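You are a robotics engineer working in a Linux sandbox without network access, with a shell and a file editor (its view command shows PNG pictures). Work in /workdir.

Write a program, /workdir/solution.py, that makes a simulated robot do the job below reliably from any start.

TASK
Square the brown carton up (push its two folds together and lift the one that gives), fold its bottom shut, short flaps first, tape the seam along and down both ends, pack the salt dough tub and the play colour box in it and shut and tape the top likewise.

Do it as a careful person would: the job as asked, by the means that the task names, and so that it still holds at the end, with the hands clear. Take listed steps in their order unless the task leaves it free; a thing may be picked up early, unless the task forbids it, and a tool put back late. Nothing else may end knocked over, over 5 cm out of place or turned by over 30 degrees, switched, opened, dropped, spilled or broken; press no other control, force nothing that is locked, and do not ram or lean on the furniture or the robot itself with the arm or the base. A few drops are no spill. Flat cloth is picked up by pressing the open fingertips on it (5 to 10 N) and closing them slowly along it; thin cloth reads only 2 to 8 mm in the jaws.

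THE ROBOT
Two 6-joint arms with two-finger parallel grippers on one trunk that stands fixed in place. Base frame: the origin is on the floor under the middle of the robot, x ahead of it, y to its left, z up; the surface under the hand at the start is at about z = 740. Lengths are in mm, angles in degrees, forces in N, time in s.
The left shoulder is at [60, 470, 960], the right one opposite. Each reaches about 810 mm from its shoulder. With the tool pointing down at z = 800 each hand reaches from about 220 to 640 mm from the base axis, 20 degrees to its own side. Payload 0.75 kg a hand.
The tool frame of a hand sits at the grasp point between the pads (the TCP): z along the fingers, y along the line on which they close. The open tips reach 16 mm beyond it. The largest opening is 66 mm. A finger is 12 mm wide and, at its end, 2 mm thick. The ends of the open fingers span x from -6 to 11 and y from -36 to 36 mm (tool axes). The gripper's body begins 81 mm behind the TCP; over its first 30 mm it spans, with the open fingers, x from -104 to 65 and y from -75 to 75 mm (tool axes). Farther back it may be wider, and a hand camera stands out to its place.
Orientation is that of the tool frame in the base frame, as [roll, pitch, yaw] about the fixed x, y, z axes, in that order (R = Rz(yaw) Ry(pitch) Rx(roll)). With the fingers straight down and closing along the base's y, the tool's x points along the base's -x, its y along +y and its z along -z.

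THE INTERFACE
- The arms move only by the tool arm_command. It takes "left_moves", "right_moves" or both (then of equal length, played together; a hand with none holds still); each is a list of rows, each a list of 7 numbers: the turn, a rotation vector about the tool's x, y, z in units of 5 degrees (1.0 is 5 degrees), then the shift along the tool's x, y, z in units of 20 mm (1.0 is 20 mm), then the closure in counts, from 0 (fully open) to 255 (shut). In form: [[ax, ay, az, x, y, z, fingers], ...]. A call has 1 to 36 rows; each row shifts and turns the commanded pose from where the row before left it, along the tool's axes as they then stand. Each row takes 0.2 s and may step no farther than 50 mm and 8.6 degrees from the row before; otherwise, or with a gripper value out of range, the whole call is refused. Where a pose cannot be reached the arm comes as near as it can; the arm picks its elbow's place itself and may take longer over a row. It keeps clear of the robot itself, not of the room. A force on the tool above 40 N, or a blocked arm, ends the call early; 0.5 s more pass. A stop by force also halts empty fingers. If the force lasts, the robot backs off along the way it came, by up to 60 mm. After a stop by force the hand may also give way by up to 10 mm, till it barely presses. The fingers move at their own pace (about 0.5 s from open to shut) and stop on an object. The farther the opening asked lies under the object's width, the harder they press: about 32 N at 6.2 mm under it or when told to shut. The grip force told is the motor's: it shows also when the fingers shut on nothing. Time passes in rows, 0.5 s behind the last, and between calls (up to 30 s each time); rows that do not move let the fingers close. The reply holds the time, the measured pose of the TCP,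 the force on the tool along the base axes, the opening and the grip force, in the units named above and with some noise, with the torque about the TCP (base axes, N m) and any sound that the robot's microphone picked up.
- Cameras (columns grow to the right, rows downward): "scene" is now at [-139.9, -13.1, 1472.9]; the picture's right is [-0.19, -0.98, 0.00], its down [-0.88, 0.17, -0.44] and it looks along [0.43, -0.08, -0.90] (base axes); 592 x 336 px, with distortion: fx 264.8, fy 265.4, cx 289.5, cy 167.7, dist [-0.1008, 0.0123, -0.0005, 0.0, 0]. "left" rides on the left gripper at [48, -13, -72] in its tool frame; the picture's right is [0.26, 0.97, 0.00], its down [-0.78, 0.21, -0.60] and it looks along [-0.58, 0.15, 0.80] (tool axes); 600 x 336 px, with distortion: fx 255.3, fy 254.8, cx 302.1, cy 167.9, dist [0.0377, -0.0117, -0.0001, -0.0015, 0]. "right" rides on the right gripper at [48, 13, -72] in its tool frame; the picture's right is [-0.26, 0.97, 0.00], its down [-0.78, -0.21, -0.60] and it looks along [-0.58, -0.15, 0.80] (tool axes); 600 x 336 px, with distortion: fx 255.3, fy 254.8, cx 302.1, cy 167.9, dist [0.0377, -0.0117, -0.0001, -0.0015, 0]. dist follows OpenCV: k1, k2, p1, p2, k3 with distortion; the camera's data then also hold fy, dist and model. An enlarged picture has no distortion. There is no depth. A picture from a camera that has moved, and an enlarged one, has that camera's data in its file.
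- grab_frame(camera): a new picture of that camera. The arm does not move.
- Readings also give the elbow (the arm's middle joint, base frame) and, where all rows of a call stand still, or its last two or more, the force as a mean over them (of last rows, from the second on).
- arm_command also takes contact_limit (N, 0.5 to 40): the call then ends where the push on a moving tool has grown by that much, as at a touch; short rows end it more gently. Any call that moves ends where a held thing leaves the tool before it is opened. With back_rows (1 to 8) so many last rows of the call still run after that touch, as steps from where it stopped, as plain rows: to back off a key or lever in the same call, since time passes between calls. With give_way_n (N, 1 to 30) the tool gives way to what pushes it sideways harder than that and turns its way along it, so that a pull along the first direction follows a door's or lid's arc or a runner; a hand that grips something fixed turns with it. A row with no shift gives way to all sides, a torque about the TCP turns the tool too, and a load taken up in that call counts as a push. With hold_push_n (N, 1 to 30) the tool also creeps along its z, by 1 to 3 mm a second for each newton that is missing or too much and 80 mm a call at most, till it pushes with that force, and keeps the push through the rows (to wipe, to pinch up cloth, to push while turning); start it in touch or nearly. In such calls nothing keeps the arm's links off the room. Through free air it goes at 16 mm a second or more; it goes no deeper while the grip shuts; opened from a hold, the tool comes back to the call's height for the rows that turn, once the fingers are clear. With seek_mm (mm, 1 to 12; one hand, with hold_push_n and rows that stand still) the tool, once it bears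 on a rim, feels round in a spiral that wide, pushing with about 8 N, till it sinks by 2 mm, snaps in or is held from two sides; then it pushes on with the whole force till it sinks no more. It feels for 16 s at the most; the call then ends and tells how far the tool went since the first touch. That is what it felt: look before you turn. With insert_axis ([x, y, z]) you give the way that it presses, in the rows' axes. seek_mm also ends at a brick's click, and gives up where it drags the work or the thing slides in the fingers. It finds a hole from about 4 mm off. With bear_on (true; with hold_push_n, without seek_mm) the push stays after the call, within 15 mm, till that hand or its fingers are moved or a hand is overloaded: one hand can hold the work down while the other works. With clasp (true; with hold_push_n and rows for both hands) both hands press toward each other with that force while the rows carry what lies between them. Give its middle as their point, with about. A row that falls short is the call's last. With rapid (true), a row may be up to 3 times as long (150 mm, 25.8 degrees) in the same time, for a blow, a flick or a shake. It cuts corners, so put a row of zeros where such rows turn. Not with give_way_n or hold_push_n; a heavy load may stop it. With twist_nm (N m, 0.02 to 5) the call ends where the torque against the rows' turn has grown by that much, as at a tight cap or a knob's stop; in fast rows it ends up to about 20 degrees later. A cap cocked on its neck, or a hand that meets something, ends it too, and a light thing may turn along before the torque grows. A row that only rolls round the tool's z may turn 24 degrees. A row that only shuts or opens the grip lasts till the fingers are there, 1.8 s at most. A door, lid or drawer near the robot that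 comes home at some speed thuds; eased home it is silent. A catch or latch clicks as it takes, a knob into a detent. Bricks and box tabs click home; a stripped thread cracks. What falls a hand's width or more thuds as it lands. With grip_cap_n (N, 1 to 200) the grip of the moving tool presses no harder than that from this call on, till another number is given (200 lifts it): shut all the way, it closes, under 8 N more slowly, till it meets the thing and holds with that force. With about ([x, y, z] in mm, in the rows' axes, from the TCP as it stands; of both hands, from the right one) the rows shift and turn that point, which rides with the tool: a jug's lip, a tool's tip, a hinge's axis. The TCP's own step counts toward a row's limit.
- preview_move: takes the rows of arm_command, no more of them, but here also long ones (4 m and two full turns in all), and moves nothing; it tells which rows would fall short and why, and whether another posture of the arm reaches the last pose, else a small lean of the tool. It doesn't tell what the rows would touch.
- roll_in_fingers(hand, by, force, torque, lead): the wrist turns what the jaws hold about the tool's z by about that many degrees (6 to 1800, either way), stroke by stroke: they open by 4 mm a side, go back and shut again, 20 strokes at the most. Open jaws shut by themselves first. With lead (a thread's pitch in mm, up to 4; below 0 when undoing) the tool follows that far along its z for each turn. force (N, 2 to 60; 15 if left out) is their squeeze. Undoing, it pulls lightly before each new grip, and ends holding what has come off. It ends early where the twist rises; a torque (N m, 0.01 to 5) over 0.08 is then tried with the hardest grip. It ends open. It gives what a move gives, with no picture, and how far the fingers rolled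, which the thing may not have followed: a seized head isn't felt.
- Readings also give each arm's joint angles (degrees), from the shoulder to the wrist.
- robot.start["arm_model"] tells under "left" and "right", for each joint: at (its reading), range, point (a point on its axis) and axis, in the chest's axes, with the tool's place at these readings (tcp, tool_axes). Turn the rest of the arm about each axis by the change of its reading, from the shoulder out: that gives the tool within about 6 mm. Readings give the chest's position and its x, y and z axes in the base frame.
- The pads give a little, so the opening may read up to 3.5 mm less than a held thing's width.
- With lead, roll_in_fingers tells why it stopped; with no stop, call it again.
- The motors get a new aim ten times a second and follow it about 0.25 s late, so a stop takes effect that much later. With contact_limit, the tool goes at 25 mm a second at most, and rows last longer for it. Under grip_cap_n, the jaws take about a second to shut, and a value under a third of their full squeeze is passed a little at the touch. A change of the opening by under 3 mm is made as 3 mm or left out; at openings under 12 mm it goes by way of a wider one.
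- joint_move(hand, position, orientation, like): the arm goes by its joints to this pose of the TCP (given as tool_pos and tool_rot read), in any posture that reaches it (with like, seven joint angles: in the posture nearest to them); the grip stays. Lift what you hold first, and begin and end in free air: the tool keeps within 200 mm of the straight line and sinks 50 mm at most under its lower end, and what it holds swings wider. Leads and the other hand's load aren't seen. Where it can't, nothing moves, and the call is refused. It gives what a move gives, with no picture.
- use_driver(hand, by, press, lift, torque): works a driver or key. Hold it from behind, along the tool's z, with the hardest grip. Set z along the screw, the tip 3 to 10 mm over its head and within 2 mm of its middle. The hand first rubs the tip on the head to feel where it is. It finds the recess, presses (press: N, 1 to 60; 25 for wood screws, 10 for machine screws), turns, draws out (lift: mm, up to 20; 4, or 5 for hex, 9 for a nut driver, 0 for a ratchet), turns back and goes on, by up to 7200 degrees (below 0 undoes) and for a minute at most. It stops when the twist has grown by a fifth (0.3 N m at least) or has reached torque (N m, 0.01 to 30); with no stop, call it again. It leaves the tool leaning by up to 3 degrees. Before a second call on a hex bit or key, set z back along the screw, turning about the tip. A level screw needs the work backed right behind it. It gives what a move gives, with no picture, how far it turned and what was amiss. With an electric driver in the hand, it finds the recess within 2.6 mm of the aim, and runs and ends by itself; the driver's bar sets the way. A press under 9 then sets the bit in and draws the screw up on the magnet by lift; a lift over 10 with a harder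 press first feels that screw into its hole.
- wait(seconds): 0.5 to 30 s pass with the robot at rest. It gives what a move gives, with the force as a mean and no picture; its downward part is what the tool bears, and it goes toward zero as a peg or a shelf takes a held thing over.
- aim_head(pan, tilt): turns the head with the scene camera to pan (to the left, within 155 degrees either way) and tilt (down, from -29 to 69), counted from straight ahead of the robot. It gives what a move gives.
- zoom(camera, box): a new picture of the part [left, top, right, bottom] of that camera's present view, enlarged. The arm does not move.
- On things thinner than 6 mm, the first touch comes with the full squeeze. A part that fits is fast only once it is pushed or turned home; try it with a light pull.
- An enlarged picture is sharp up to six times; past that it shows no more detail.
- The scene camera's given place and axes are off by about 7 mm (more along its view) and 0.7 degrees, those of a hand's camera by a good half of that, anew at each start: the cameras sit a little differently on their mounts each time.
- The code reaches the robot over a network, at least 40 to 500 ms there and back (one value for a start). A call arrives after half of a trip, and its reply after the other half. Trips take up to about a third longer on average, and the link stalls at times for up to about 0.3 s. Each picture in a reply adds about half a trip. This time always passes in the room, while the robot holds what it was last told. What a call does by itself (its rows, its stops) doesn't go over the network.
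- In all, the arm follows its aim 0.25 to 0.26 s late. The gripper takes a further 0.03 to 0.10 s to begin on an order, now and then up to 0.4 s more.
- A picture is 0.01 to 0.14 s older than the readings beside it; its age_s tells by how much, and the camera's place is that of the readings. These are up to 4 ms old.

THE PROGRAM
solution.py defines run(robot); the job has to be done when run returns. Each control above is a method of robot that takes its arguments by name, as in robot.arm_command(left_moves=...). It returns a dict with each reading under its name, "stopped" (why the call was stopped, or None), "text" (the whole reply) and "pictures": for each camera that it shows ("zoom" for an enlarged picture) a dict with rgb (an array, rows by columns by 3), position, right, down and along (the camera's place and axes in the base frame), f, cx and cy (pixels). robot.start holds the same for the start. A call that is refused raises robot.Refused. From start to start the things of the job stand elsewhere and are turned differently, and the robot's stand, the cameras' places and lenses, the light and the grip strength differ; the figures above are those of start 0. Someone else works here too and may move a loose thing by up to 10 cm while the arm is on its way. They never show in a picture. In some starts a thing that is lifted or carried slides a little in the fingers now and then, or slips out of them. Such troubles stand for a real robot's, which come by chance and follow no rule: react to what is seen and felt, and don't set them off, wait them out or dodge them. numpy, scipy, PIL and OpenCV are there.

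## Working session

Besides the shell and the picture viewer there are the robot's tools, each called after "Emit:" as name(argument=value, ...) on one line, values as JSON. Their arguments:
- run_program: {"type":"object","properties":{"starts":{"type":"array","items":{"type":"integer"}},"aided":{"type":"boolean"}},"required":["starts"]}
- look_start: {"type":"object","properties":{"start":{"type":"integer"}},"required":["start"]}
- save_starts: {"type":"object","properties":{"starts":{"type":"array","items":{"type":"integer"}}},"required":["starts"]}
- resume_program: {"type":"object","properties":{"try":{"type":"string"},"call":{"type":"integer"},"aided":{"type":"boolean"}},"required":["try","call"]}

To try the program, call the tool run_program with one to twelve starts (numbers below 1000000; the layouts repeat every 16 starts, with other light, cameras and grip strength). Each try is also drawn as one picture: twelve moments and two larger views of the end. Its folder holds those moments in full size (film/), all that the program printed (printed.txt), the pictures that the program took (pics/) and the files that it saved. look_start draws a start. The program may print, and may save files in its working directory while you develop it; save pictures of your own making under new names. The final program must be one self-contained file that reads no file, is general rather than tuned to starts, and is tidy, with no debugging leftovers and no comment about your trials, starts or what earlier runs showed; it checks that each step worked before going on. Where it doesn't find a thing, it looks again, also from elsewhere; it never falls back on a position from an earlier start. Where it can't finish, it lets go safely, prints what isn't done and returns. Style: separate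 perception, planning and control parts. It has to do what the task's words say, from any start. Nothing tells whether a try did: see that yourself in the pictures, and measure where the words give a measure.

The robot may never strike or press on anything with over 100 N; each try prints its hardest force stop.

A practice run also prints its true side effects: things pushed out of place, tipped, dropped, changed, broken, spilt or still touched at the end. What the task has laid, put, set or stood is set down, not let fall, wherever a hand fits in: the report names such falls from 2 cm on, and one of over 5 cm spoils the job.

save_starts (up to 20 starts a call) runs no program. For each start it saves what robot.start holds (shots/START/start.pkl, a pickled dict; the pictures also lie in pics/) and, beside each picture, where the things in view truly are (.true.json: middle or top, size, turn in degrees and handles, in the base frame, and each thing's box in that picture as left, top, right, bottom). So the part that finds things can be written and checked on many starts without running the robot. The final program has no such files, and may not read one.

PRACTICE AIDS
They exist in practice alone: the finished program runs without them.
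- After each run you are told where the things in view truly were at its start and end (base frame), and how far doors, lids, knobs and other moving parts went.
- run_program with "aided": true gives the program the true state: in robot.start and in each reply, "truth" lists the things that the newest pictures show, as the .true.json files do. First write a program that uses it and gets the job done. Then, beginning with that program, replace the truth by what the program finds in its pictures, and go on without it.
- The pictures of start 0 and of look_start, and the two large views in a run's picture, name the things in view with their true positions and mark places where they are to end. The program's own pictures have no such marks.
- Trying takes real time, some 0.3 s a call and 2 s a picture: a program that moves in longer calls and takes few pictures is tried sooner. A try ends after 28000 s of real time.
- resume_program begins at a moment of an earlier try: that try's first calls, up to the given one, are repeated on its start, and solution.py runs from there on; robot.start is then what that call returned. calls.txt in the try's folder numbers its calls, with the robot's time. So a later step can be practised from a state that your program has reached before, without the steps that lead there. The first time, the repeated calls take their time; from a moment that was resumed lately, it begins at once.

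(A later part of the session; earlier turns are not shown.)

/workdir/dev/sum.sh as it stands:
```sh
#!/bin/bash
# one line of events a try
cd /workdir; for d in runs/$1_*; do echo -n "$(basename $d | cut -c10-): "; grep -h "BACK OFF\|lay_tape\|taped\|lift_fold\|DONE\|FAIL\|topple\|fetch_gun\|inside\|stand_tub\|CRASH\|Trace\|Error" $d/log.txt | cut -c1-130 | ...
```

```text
truly, at the start (base frame, mm): brown carton middle [364.0, 16.0, 742.0], turned -81.0 degrees; salt dough tub middle [613.0, 196.0, 771.0], turned 31.0 degrees; brown carton inside top [323.0, 9.0, 813.0], turned -81.0 degrees; play colour box middle [430.0, 217.0, 765.0], turned 10.0 degrees; noodle die middle [378.0, 350.0, 747.0], turned 90.0 degrees; brown carton left wall middle [360.0, 46.0, 748.0], turned to 2.0 degrees (shut 90.0, open 0.0); brown carton left top flap middle [439.0, 58.0, 748.0], turned to 0.0 degrees (shut 90.0, open 0.0); pin cap middle [473.0, 350.0, 749.0], turned 90.0 degrees; brown carton left bottom flap middle [281.0, 33.0, 748.0], turned to 0.0 degrees (shut 90.0, open 0.0); brown carton front top flap middle [447.0, 29.0, 742.0], turned to 0.0 degrees (shut 90.0, open 0.0); brown carton front bottom flap middle [281.0, 3.0, 742.0], turned to 0.0 degrees (shut 90.0, open 0.0); brown carton back bottom flap middle [303.0, -135.0, 751.0], turned to 0.0 degrees (shut 90.0, open 0.0); star die middle [388.0, 440.0, 747.0], turned 90.0 degrees; press piston middle [578.0, 345.0, 777.0], turned 90.0 degrees; brown carton back wall middle [385.0, -122.0, 751.0], turned to 178.0 degrees (shut 90.0, open 0.0); lever knob middle [483.0, 440.0, 757.0], turned 90.0 degrees
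truly, at the end (base frame, mm): salt dough tub middle [618.0, 230.0, 772.0], turned 35.0 degrees; brown carton inside top [323.0, 9.0, 813.0], turned -81.0 degrees; play colour box middle [430.0, 217.0, 765.0], turned 10.0 degrees; press piston middle [578.0, 345.0, 777.0], turned 90.0 degrees; dough press leaflet middle [797.0, 375.0, 873.0], turned -90.0 degrees; press barrel middle [588.0, 435.0, 775.0], turned 90.0 degrees; pin cap middle [473.0, 350.0, 749.0], turned 90.0 degrees; lever knob middle [483.0, 440.0, 757.0], turned 90.0 degrees; brown carton left top flap middle [439.0, 58.0, 748.0], turned to 0.0 degrees (shut 90.0, open 0.0); noodle die middle [378.0, 350.0, 747.0], turned 90.0 degrees; brown carton front top flap middle [447.0, 29.0, 742.0], turned to 0.0 degrees (shut 90.0, open 0.0); press stand middle [536.0, 565.0, 837.0], turned -90.0 degrees; star die middle [388.0, 440.0, 747.0], turned 90.0 degrees; red tape gun middle [537.0, -455.0, 769.0], turned -6.0 degrees; brown carton right bottom flap middle [311.0, -164.0, 744.0], turned to -0.0 degrees (shut 90.0, open 0.0); brown carton right wall middle [390.0, -152.0, 744.0], turned to 2.0 degrees (shut 90.0, open 0.0)
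truly, parts that move: brown carton left wall turns from 90 (shut) to 0 (open) degrees: 2 at the start, 2 to 2 on the way, 2 at the end; brown carton left top flap turns from 90 (shut) to 0 (open) degrees: 0 at the start, 0 to 0 on the way, 0 at the end; brown carton left bottom flap turns from 90 (shut) to 0 (open) degrees: 0 at the start, 0 to 0 on the way, 0 at the end; brown carton front top flap turns from 90 (shut) to 0 (open) degrees: 0 at the start, 0 to 0 on the way, 0 at the end; brown carton front bottom flap turns from 90 (shut) to 0 (open) degrees: 0 at the start, 0 to 0 on the way, 0 at the end; brown carton back bottom flap turns from 90 (shut) to 0 (open) degrees: 0 at the start, 0 to 0 on the way, 0 at the end; brown carton back wall turns from 90 (shut) to 0 (open) degrees: 178 at the start, 178 to 178 on the way, 178 at the end; brown carton back top flap turns from 90 (shut) to 0 (open) degrees: 0 at the start, 0 to 0 on the way, 0 at the end

start 407: the program ran to its end; ended at 1115 s after 628 calls; force stops 0; side effects: none; picture: runs/159_start407/film.png
truly, at the start (base frame, mm): brown carton middle [486.0, -39.0, 742.0], turned -114.0 degrees; salt dough tub middle [358.0, 200.0, 771.0], turned 104.0 degrees; brown carton inside top [447.0, -22.0, 813.0], turned -114.0 degrees; play colour box middle [471.0, 240.0, 765.0], turned -55.0 degrees; brown carton back bottom flap middle [352.0, -132.0, 751.0], turned to 0.0 degrees (shut 90.0, open 0.0); brown carton front bottom flap middle [409.0, -5.0, 742.0], turned to 0.0 degrees (shut 90.0, open 0.0); brown carton back wall middle [428.0, -167.0, 751.0], turned to 178.0 degrees (shut 90.0, open 0.0); brown carton left bottom flap middle [425.0, 21.0, 748.0],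 turned to 0.0 degrees (shut 90.0, open 0.0); brown carton left wall middle [498.0, -12.0, 748.0], turned to 2.0 degrees (shut 90.0, open 0.0); noodle die middle [378.0, 450.0, 747.0], turned 90.0 degrees; brown carton back top flap middle [505.0, -201.0, 751.0], turned to 0.0 degrees (shut 90.0, open 0.0); pin cap middle [473.0, 450.0, 749.0], turned 90.0 degrees; brown carton front top flap middle [562.0, -73.0, 742.0], turned to 0.0 degrees (shut 90.0, open 0.0); brown carton left top flap middle [571.0, -44.0, 748.0], turned to 0.0 degrees (shut 90.0, open 0.0); press piston middle [578.0, 445.0, 777.0], turned 90.0 degrees; star die middle [388.0, 540.0, 747.0], turned 90.0 degrees
truly, at the end (base frame, mm): brown carton middle [418.0, -58.0, 790.0], turned -45.0 degrees; noodle die middle [378.0, 450.0, 747.0], turned 90.0 degrees; brown carton right top flap middle [415.0, -158.0, 834.0], turned to 90.0 degrees (shut 90.0, open 0.0); brown carton back top flap middle [346.0, -138.0, 838.0], turned to 90.1 degrees (shut 90.0, open 0.0); pin cap middle [473.0, 450.0, 749.0], turned 90.0 degrees; brown carton back wall middle [320.0, -164.0, 790.0], turned to 92.1 degrees (shut 90.0, open 0.0); brown carton right wall middle [442.0, -182.0, 790.0], turned to 87.9 degrees (shut 90.0, open 0.0); red tape gun middle [527.0, -359.0, 769.0], turned 20.0 degrees; star die middle [388.0, 540.0, 747.0], turned 90.0 degrees; lever knob middle [483.0, 540.0, 757.0], turned 90.0 degrees; press piston middle [578.0, 445.0, 777.0], turned 90.0 degrees; brown carton front top flap middle [393.0, -83.0, 838.0], turned to 90.3 degrees (shut 90.0, open 0.0); brown carton left top flap middle [323.0, -63.0, 834.0], turned to 90.0 degrees (shut 90.0, open 0.0); press barrel middle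 [588.0, 535.0, 775.0], turned 90.0 degrees; brown carton left wall middle [296.0, -39.0, 790.0], turned to 87.9 degrees (shut 90.0, open 0.0)
truly, parts that move: brown carton back bottom flap turns from 90 (shut) to 0 (open) degrees: 0 at the start, -6.2 to 90.4 on the way, 90 at the end; brown carton front bottom flap turns from 90 (shut) to 0 (open) degrees: 0 at the start, -3.3 to 90.4 on the way, 90 at the end; brown carton back wall turns from 90 (shut) to 0 (open) degrees: 178 at the start, 45 to 178 on the way, 92.1 at the end; brown carton left bottom flap turns from 90 (shut) to 0 (open) degrees: 0 at the start, -0.4 to 102.1 on the way, 89.7 at the end; brown carton left wall turns from 90 (shut) to 0 (open) degrees: 2 at the start, 2 to 135 on the way, 87.9 at the end; brown carton back top flap turns from 90 (shut) to 0 (open) degrees: 0 at the start, -1.6 to 90.3 on the way, 90.1 at the end; brown carton front top flap turns from 90 (shut) to 0 (open) degrees: 0 at the start, -0.7 to 90.3 on the way, 90.3 at the end; brown carton left top flap turns from 90 (shut) to 0 (open) degrees: 0 at the start, -1.3 to 95 on the way, 90 at the end

start 408: the program ran to its end; ended at 1059 s after 607 calls; force stops 0; side effects: none; picture: runs/159_start408/film.png
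truly, at the start (base frame, mm): salt dough tub middle [392.0, 213.0, 771.0], turned 165.0 degrees; brown carton inside top [444.0, -77.0, 813.0], turned -67.0 degrees; play colour box middle [493.0, 262.0, 765.0], turned 35.0 degrees; catch dish middle [378.0, 690.0, 751.0], turned 90.0 degrees; pivot pin middle [493.0, 695.0, 780.0], turned 90.0 degrees; pin block middle [493.0, 695.0, 762.0], turned -90.0 degrees; brown carton left bottom flap middle [397.0, -63.0, 748.0], turned to 0.0 degrees (shut 90.0, open 0.0); brown carton front bottom flap middle [405.0, -93.0, 742.0], turned to 0.0 degrees (shut 90.0, open 0.0); press lever middle [506.0, 775.0, 756.0], turned -86.0 degrees; brown carton left wall middle [471.0, -33.0, 748.0], turned to 2.0 degrees (shut 90.0, open 0.0); brown carton back bottom flap middle [459.0, -222.0, 751.0], turned to 0.0 degrees (shut 90.0, open 0.0); brown carton left top flap middle [545.0, -2.0, 748.0], turned to 0.0 degrees (shut 90.0, open 0.0); brown carton back wall middle [536.0, -190.0, 751.0], turned to 178.0 degrees (shut 90.0, open 0.0); press stand middle [536.0, 565.0, 837.0], turned -90.0 degrees; brown carton front top flap middle [560.0, -29.0, 742.0], turned to 0.0 degrees (shut 90.0, open 0.0); star die middle [388.0, 440.0, 747.0], turned 90.0 degrees
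truly, at the end (base frame, mm): brown carton middle [416.0, -65.0, 790.0], turned -46.0 degrees; noodle die middle [378.0, 350.0, 747.0], turned 90.0 degrees; star die middle [388.0, 440.0, 747.0], turned 90.0 degrees; pin cap middle [473.0, 350.0, 749.0], turned 90.0 degrees; brown carton right top flap middle [410.0, -165.0, 834.0], turned to 90.1 degrees (shut 90.0, open 0.0); brown carton back top flap middle [341.0, -144.0, 838.0], turned to 90.2 degrees (shut 90.0, open 0.0); lever knob middle [483.0, 440.0, 757.0], turned 90.0 degrees; brown carton back wall middle [315.0, -168.0, 790.0], turned to 92.3 degrees (shut 90.0, open 0.0); brown carton right wall middle [436.0, -190.0, 790.0], turned to 87.7 degrees (shut 90.0, open 0.0); red tape gun middle [517.0, -430.0, 769.0], turned -5.0 degrees; press piston middle [578.0, 345.0, 777.0], turned 90.0 degrees; brown carton front top flap middle [390.0, -90.0, 838.0], turned to 90.3 degrees (shut 90.0, open 0.0); press barrel middle [588.0, 435.0, 775.0], turned 90.0 degrees; brown carton left top flap middle [321.0, -68.0, 834.0], turned to 90.0 degrees (shut 90.0, open 0.0); press stand middle [536.0, 565.0, 837.0], turned -90.0 degrees; brown carton left wall middle [295.0, -43.0, 790.0], turned to 87.7 degrees (shut 90.0, open 0.0)
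truly, parts that move: brown carton left bottom flap turns from 90 (shut) to 0 (open) degrees: 0 at the start, -0.9 to 102 on the way, 89.7 at the end; brown carton front bottom flap turns from 90 (shut) to 0 (open) degrees: 0 at the start, -1.7 to 90.4 on the way, 90 at the end; brown carton left wall turns from 90 (shut) to 0 (open) degrees: 2 at the start, 2 to 135 on the way, 87.7 at the end; brown carton back bottom flap turns from 90 (shut) to 0 (open) degrees: 0 at the start, -8.4 to 90.4 on the way, 90 at the end; brown carton left top flap turns from 90 (shut) to 0 (open) degrees: 0 at the start, -0.6 to 90.5 on the way, 90 at the end; brown carton back wall turns from 90 (shut) to 0 (open) degrees: 178 at the start, 45 to 178 on the way, 92.3 at the end; brown carton front top flap turns from 90 (shut) to 0 (open) degrees: 0 at the start, -1.9 to 90.4 on the way, 90.3 at the end; brown carton back top flap turns from 90 (shut) to 0 (open) degrees: 0 at the start, -1.9 to 90.4 on the way, 90.2 at the end

start 409: the program ran to its end; ended at 1094 s after 702 calls; force stops 0; side effects: none; picture: runs/159_start409/film.png
truly, at the start (base frame, mm): brown carton middle [283.0, -87.0, 742.0], turned -88.0 degrees; salt dough tub middle [347.0, 111.0, 771.0], turned 157.0 degrees; brown carton inside top [241.0, -89.0, 813.0], turned -88.0 degrees; play colour box middle [456.0, 36.0, 765.0], turned -143.0 degrees; brown carton back top flap middle [372.0, -224.0, 751.0], turned to 0.0 degrees (shut 90.0, open 0.0); brown carton back wall middle [289.0, -227.0, 751.0], turned to 178.0 degrees (shut 90.0, open 0.0); brown carton front top flap middle [367.0, -84.0, 742.0], turned to 0.0 degrees (shut 90.0, open 0.0); brown carton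 left top flap middle [362.0, -54.0, 748.0], turned to 0.0 degrees (shut 90.0, open 0.0); brown carton left wall middle [282.0, -57.0, 748.0], turned to 2.0 degrees (shut 90.0, open 0.0); pin cap middle [373.0, 250.0, 749.0], turned 90.0 degrees; noodle die middle [278.0, 250.0, 747.0], turned 90.0 degrees; press piston middle [478.0, 245.0, 777.0], turned 90.0 degrees; brown carton back bottom flap middle [205.0, -230.0, 751.0], turned to 0.0 degrees (shut 90.0, open 0.0); brown carton left bottom flap middle [202.0, -60.0, 748.0], turned to 0.0 degrees (shut 90.0, open 0.0); carton leaflet middle [645.0, -233.0, 873.0], turned -90.0 degrees; lever knob middle [383.0, 340.0, 757.0], turned 90.0 degrees
truly, at the end (base frame, mm): brown carton middle [401.0, -68.0, 790.0], turned -47.0 degrees; lever knob middle [383.0, 340.0, 757.0], turned 90.0 degrees; star die middle [288.0, 340.0, 747.0], turned 90.0 degrees; pin cap middle [374.0, 254.0, 749.0], turned 87.0 degrees; press barrel middle [488.0, 335.0, 775.0], turned 90.0 degrees; noodle die middle [278.0, 250.0, 747.0], turned 90.0 degrees; press stand middle [435.0, 465.0, 837.0], turned -90.0 degrees; press piston middle [478.0, 245.0, 777.0], turned 90.0 degrees; brown carton right top flap middle [394.0, -167.0, 834.0], turned to 90.0 degrees (shut 90.0, open 0.0); brown carton back top flap middle [324.0, -144.0, 838.0], turned to 90.2 degrees (shut 90.0, open 0.0); brown carton right wall middle [419.0, -193.0, 790.0], turned to 88.5 degrees (shut 90.0, open 0.0); brown carton back wall middle [298.0, -169.0, 790.0], turned to 91.5 degrees (shut 90.0, open 0.0); red tape gun middle [449.0, -591.0, 769.0], turned 9.0 degrees; pivot pin middle [393.0, 595.0, 780.0], turned 90.0 degrees; brown carton front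 top flap middle [375.0, -92.0, 838.0], turned to 90.3 degrees (shut 90.0, open 0.0); pin block middle [393.0, 595.0, 762.0], turned -90.0 degrees
truly, parts that move: brown carton back top flap turns from 90 (shut) to 0 (open) degrees: 0 at the start, -1.5 to 90.3 on the way, 90.2 at the end; brown carton back wall turns from 90 (shut) to 0 (open) degrees: 178 at the start, 45 to 178 on the way, 91.5 at the end; brown carton front top flap turns from 90 (shut) to 0 (open) degrees: 0 at the start, -2.2 to 90.4 on the way, 90.3 at the end; brown carton left top flap turns from 90 (shut) to 0 (open) degrees: 0 at the start, -0.8 to 90.6 on the way, 90 at the end; brown carton left wall turns from 90 (shut) to 0 (open) degrees: 2 at the start, 2 to 135 on the way, 88.5 at the end; brown carton back bottom flap turns from 90 (shut) to 0 (open) degrees: 0 at the start, -9.9 to 90.4 on the way, 90 at the end; brown carton left bottom flap turns from 90 (shut) to 0 (open) degrees: 0 at the start, -1.4 to 99.7 on the way, 89.7 at the end; brown carton front bottom flap turns from 90 (shut) to 0 (open) degrees: 0 at the start, -2.2 to 90.4 on the way, 90 at the end

start 410: the program ran to its end; ended at 956 s after 608 calls; force stops 0; side effects: none; picture: runs/159_start410/film.png
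truly, at the start (base frame, mm): brown carton middle [365.0, -69.0, 742.0], turned -111.0 degrees; salt dough tub middle [327.0, 167.0, 771.0], turned 158.0 degrees; brown carton inside top [326.0, -54.0, 813.0], turned -111.0 degrees; play colour box middle [461.0, 174.0, 765.0], turned 99.0 degrees; brown carton left wall middle [376.0, -41.0, 748.0], turned to 2.0 degrees (shut 90.0, open 0.0); brown carton back wall middle [315.0, -199.0, 751.0], turned to 178.0 degrees (shut 90.0, open 0.0); brown carton front bottom flap middle [287.0, -39.0, 742.0], turned to 0.0 degrees (shut 90.0, open 0.0); brown carton left bottom flap middle [301.0, -12.0, 748.0], turned to 0.0 degrees (shut 90.0, open 0.0); brown carton back bottom flap middle [237.0, -169.0, 751.0], turned to 0.0 degrees (shut 90.0, open 0.0); brown carton left top flap middle [451.0, -69.0, 748.0], turned to 0.0 degrees (shut 90.0, open 0.0); brown carton front top flap middle [443.0, -99.0, 742.0], turned to 0.0 degrees (shut 90.0, open 0.0); brown carton back top flap middle [393.0, -229.0, 751.0], turned to 0.0 degrees (shut 90.0, open 0.0); pin cap middle [373.0, 400.0, 749.0], turned 90.0 degrees; press piston middle [478.0, 395.0, 777.0], turned 90.0 degrees; noodle die middle [278.0, 400.0, 747.0], turned 90.0 degrees; red tape gun middle [417.0, -396.0, 769.0], turned 27.0 degrees
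truly, at the end (base frame, mm): brown carton middle [394.0, -57.0, 790.0], turned -45.0 degrees; red tape gun middle [421.0, -391.0, 769.0], turned 26.0 degrees; pin cap middle [373.0, 400.0, 749.0], turned 90.0 degrees; noodle die middle [278.0, 400.0, 747.0], turned 90.0 degrees; press piston middle [478.0, 395.0, 777.0], turned 90.0 degrees; lever knob middle [383.0, 490.0, 757.0], turned 90.0 degrees; star die middle [288.0, 490.0, 747.0], turned 90.0 degrees; brown carton right top flap middle [392.0, -158.0, 834.0], turned to 90.4 degrees (shut 90.0, open 0.0); brown carton back top flap middle [322.0, -138.0, 838.0], turned to 90.2 degrees (shut 90.0, open 0.0); brown carton right wall middle [418.0, -182.0, 790.0], turned to 87.5 degrees (shut 90.0, open 0.0); press barrel middle [488.0, 485.0, 775.0], turned 90.0 degrees; brown carton back wall middle [297.0, -163.0, 790.0], turned to 92.5 degrees (shut 90.0, open 0.0); brown carton front top flap middle [369.0, -82.0, 838.0], turned to 90.3 degrees (shut 90.0, open 0.0); press stand middle [435.0, 615.0, 837.0], turned -90.0 degrees; brown carton left top flap middle [300.0, -62.0, 834.0], turned to 90.0 degrees (shut 90.0, open 0.0); dough press leaflet middle [697.0, 425.0, 873.0], turned -90.0 degrees
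truly, parts that move: brown carton left wall turns from 90 (shut) to 0 (open) degrees: 2 at the start, 2 to 135 on the way, 87.5 at the end; brown carton back wall turns from 90 (shut) to 0 (open) degrees: 178 at the start, 45 to 178 on the way, 92.5 at the end; brown carton front bottom flap turns from 90 (shut) to 0 (open) degrees: 0 at the start, -0.5 to 90.4 on the way, 90 at the end; brown carton left bottom flap turns from 90 (shut) to 0 (open) degrees: 0 at the start, -0.4 to 101.7 on the way, 89.7 at the end; brown carton back bottom flap turns from 90 (shut) to 0 (open) degrees: 0 at the start, -11.7 to 90.4 on the way, 90 at the end; brown carton left top flap turns from 90 (shut) to 0 (open) degrees: 0 at the start, -1.6 to 94.1 on the way, 90 at the end; brown carton front top flap turns from 90 (shut) to 0 (open) degrees: 0 at the start, -2.6 to 90.4 on the way, 90.3 at the end; brown carton back top flap turns from 90 (shut) to 0 (open) degrees: 0 at the start, -2.4 to 90.4 on the way, 90.2 at the end

start 411: the program ran to its end; ended at 1390 s after 691 calls; force stops 1, the hardest at 41 N; side effects: none; picture: runs/159_start411/film.png
truly, at the start (base frame, mm): brown carton middle [403.0, -195.0, 742.0], turned -90.0 degrees; salt dough tub middle [414.0, 79.0, 771.0], turned 88.0 degrees; brown carton inside top [361.0, -195.0, 813.0], turned -90.0 degrees; play colour box middle [519.0, -40.0, 765.0], turned -175.0 degrees; brown carton back wall middle [403.0, -335.0, 751.0], turned to 178.0 degrees (shut 90.0, open 0.0); brown carton back top flap middle [487.0, -335.0, 751.0], turned to 0.0 degrees (shut 90.0, open 0.0); brown carton back bottom flap middle [319.0, -335.0, 751.0], turned to 0.0 degrees (shut 90.0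, open 0.0); noodle die middle [328.0, 250.0, 747.0], turned 90.0 degrees; pin cap middle [423.0, 250.0, 749.0], turned 90.0 degrees; brown carton front top flap middle [487.0, -195.0, 742.0], turned to 0.0 degrees (shut 90.0, open 0.0); brown carton left wall middle [403.0, -165.0, 748.0], turned to 2.0 degrees (shut 90.0, open 0.0); brown carton left top flap middle [483.0, -165.0, 748.0], turned to 0.0 degrees (shut 90.0, open 0.0); brown carton left bottom flap middle [323.0, -165.0, 748.0], turned to 0.0 degrees (shut 90.0, open 0.0); brown carton front bottom flap middle [319.0, -195.0, 742.0], turned to 0.0 degrees (shut 90.0, open 0.0); press piston middle [528.0, 245.0, 777.0], turned 90.0 degrees; red tape gun middle [442.0, -571.0, 769.0], turned 10.0 degrees
truly, at the end (base frame, mm): brown carton middle [408.0, -62.0, 790.0], turned -46.0 degrees; star die middle [338.0, 340.0, 747.0], turned 90.0 degrees; lever knob middle [433.0, 340.0, 757.0], turned 90.0 degrees; noodle die middle [328.0, 250.0, 747.0], turned 90.0 degrees; pin cap middle [423.0, 250.0, 749.0], turned 90.0 degrees; brown carton right top flap middle [403.0, -161.0, 834.0], turned to 90.0 degrees (shut 90.0, open 0.0); press barrel middle [538.0, 335.0, 775.0], turned 90.0 degrees; press stand middle [486.0, 465.0, 837.0], turned -90.0 degrees; brown carton back top flap middle [333.0, -139.0, 838.0], turned to 90.1 degrees (shut 90.0, open 0.0); red tape gun middle [445.0, -566.0, 769.0], turned 9.0 degrees; press piston middle [528.0, 245.0, 777.0], turned 90.0 degrees; brown carton right wall middle [428.0, -186.0, 790.0], turned to 88.4 degrees (shut 90.0, open 0.0); brown carton back wall middle [307.0, -163.0, 790.0], turned to 91.6 degrees (shut 90.0, open 0.0); pivot pin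 middle [443.0, 595.0, 780.0], turned 90.0 degrees; catch dish middle [328.0, 590.0, 751.0], turned 90.0 degrees; brown carton front top flap middle [383.0, -86.0, 838.0], turned to 90.3 degrees (shut 90.0, open 0.0)
truly, parts that move: brown carton back wall turns from 90 (shut) to 0 (open) degrees: 178 at the start, 45 to 178 on the way, 91.6 at the end; brown carton back top flap turns from 90 (shut) to 0 (open) degrees: 0 at the start, -2.1 to 90.4 on the way, 90.1 at the end; brown carton back bottom flap turns from 90 (shut) to 0 (open) degrees: 0 at the start, -10.4 to 90.4 on the way, 90 at the end; brown carton front top flap turns from 90 (shut) to 0 (open) degrees: 0 at the start, -2.4 to 90.3 on the way, 90.3 at the end; brown carton left wall turns from 90 (shut) to 0 (open) degrees: 2 at the start, 2 to 135 on the way, 88.4 at the end; brown carton left top flap turns from 90 (shut) to 0 (open) degrees: 0 at the start, -1.2 to 91.5 on the way, 90 at the end; brown carton left bottom flap turns from 90 (shut) to 0 (open) degrees: 0 at the start, -1.3 to 98.2 on the way, 89.7 at the end; brown carton front bottom flap turns from 90 (shut) to 0 (open) degrees: 0 at the start, -1.6 to 90.4 on the way, 90 at the end
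```

```bash
cd /workdir && dev/sum.sh 159; grep -h ftub runs/159_*/log.txt | grep -v "'up') True" | cut -c1-150
```

```text
400: 142 LF 2 6.1 -> up;307 LT True;seam 0.355;near 0.427;far 0.385;seam 0.009;in True;430 BACK OFF ('check_hold:1685', ('the play colour box is not in the hand',));in False;in True;625 LT True;seam 0.352;near 0.229;far 0.338;DONE 1079.7;

401: 68 BACK OFF ('check_hold:1685', ('the salt dough tub is not in the hand',));153 LF 2 6.1 -> up;321 LT True;seam 0.34;near 0.345;far 0.233;seam 0.006;in True;in True;603 LT True;seam 0.34;near 0.155;far 0.208;DONE 1231.2;

402: 135 LF 2 6.1 -> up;305 LT True;seam 0.389;near 0.44;far 0.38;seam 0.03;in True;in True;596 LT True;seam 0.355;near 0.321;far 0.26;DONE 1054.4;

403: 176 LF 2 6.1 -> up;293 BACK OFF ('take_gun:2131', ('stopped in row 5 (right hand): the held thing left the tool; the commanded pose is now the;362 LT True;seam 0.372;near 0.497;far 0.472;seam 0.017;in True;in True;598 BACK OFF ('roll:2185', ('stopped in row 6 (left hand): the force on the tool passed its limit at 40 N (the readings are;613 topple_gun true [ 532. -433. 769.] y36 t0 h769;687 BACK OFF ('tape_near_end:2269', ('the roller does not get on the near wall',));768 LT True;seam 0.364;near 0.231;far 0.402;DONE 1265.7;

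404: 116 LF 2 6.1 -> up;232 BACK OFF ('take_gun:2131', ('stopped in row 9 (right hand): the held thing left the tool; the commanded pose is now the;302 LT True;seam 0.396;near 0.226;far 0.348;seam 0.012;in True;in True;594 LT True;seam 0.389;near 0.187;far 0.211;DONE 977.6;

405: 141 LF 2 6.1 -> up;309 LT True;seam 0.353;near 0.427;far 0.55;seam 0.005;in True;in True;597 LT True;600 BACK OFF ('return_gun:2158', ('stopped in row 3 (right hand): the held thing left the tool; the commanded pose is now t;615 topple_gun true [ 434. -294. 769.] y-153 t0 h769;632 fetch_gun true [ 494. -521. 769.] y30 t0 h769;seam 0.337;near 0.269;far 0.364;DONE 1139.2;

406: 68 BACK OFF ('check_hold:1685', ('the salt dough tub is not in the hand',));82 BACK OFF ('check_hold:1685', ('the salt dough tub is not in the hand',));96 BACK OFF ('check_hold:1685', ('the salt dough tub is not in the hand',));110 BACK OFF ('check_hold:1685', ('the salt dough tub is not in the hand',));123 BACK OFF ('check_hold:1685', ('the salt dough tub is not in the hand',));136 BACK OFF ('check_hold:1685', ('the salt dough tub is not in the hand',));150 BACK OFF ('check_hold:1685', ('the salt dough tub is not in the hand',));CRASH Failed('the salt dough tub cannot be moved out of the way') [('make_room', 1751), ('park', 1748), ('persist', 1564)];

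407: 138 LF 2 6.1 -> up;304 LT True;seam 0.375;near 0.459;far 0.318;seam 0.01;403 BACK OFF ('check_hold:1685', ('the salt dough tub is not in the hand',));in False;in True;in True;607 LT True;seam 0.37;near 0.296;far 0.275;DONE 1114.5;

408: 123 LF 2 6.1 -> up;293 LT True;seam 0.338;near 0.392;far 0.335;seam 0.002;in True;in True;586 LT True;seam 0.33;near 0.304;far 0.315;DONE 1058.8;

409: 89 BACK OFF ('check_hold:1685', ('the play colour box is not in the hand',));186 LF 2 6.1 -> up;302 BACK OFF ('take_gun:2131', ('stopped in row 14 (right hand): the held thing left the tool; the commanded pose is now th;381 LT True;seam 0.369;near 0.31;far 0.242;seam 0.024;477 BACK OFF ('stow:2405', ('stopped in row 11 (left hand): the held thing left the tool; the commanded pose is now the mea;in False;in True;in True;681 LT True;seam 0.335;near 0.163;far 0.219;DONE 1094.2;

410: 66 BACK OFF ('check_hold:1685', ('the salt dough tub is not in the hand',));150 LF 2 6.1 -> up;315 LT True;seam 0.383;near 0.308;far 0.308;seam 0.005;in True;in True;587 LT True;seam 0.372;near 0.278;far 0.243;DONE 955.7;

411: 159 LF 2 6.1 -> up;326 LT True;seam 0.351;near 0.451;far 0.292;seam 0.03;in True;in True;588 BACK OFF ('catch_tape:2195', ('stopped in row 1 (right hand): the force on the tool passed its limit at 41 N (the readi;670 LT True;seam 0.343;near 0.204;far 0.386;DONE 1389.6;

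   397 ftub (array([352., 230., 772.]), 'up') False true [355. 230. 771.] tilt 0 yaw 105
   398 ftub (array([351., 230., 772.]), 'up') False true [355. 230. 771.] tilt 0 yaw 105
   60 ftub (array([674., 206., 767.]), -181) True true [613. 196. 771.] tilt 0 yaw 31
   75 ftub (array([674., 215., 767.]), -180) True true [613. 205. 771.] tilt 0 yaw 31
   89 ftub (array([673., 222., 767.]), -183) True true [612. 213. 771.] tilt 0 yaw 30
   103 ftub (array([674., 242., 767.]), -171) True true [613. 226. 771.] tilt 0 yaw 31
   117 ftub (array([671., 255., 767.]), -154) True true [613. 231. 771.] tilt 0 yaw 31
   130 ftub (array([673., 252., 767.]), -153) True true [614. 228. 771.] tilt 0 yaw 32
   143 ftub (array([677., 231., 767.]), -183) True true [617. 222. 771.] tilt 0 yaw 32
   157 ftub (array([674., 259., 767.]), -153) True true [616. 234. 771.] tilt 0 yaw 35
   72 ftub (array([257., 148., 772.]), 'up') False true [252. 152. 771.] tilt 0 yaw 163
   73 ftub (array([256., 147., 772.]), 'up') False true [252. 152. 771.] tilt 0 yaw 163
```

```bash
cd /workdir && wc -l src/* && grep -n "lying_tub\|fallen\|stand_tub\|righting" src/*.py
```

```text
   189 src/a_base.py
   225 src/b_control.py
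   142 src/c_calibration.py
    97 src/d_things.py
   398 src/e_sight.py
   481 src/g_plan.py
   906 src/h_job.py
    14 src/z_run.py
  2452 total
src/d_things.py:68:def lying_tube(angle):
src/e_sight.py:158:def fallen_gun(view, table):
src/e_sight.py:178:def fallen_tub(view, table):
src/e_sight.py:333:        shape = lambda x, y, yaw, angle: placed(upright(x, y, yaw), lying_tube(np.clip(angle, 0, 135)))
src/e_sight.py:374:    def fallen(self, fit, zone, solids):
src/e_sight.py:382:    def fallen_gun(self):
src/e_sight.py:383:        return self.fallen(fallen_gun, UNDER_GUN, GUN_RED + GUN_TAPE)
src/e_sight.py:385:    def lying_tub(self):
src/e_sight.py:387:        tub = self.fallen(fallen_tub, ZONES['left'], TUB.body)
src/g_plan.py:126:def righting(room, place):
src/g_plan.py:375:        fallen = upright(*(gun.p + side * 55 * gun.R[:, 2])[:2], heading(gun))
src/g_plan.py:376:        space = min(room.gap(footprint(placed(fallen, GUN.body))).min() + 20, fallen.p[1] - home.p[1] + 70)
src/g_plan.py:388:    """The hand's poses that upend a fallen gun by the end of its handle, and those that lay it down at home."""
src/h_job.py:165:    def stand_tub(self, place):
src/h_job.py:167:        ease, hand, grip, standing = righting(self.room(TUB, FLAT_CARTON), place)
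src/h_job.py:191:            lying = self.eyes.lying_tub() if thing is TUB else None
src/h_job.py:193:                return self.stand_tub(lying)
src/h_job.py:555:        """Find the gun. If it has fallen, first lay it on its side plate again, near where it belongs."""
src/h_job.py:558:            gun = self.eyes.fallen_gun()
src/h_job.py:561:                gun = self.eyes.fallen_gun()
src/h_job.py:569:            self.persist(attempt, 9, 'the fallen tape gun cannot be picked up', self.right)
```

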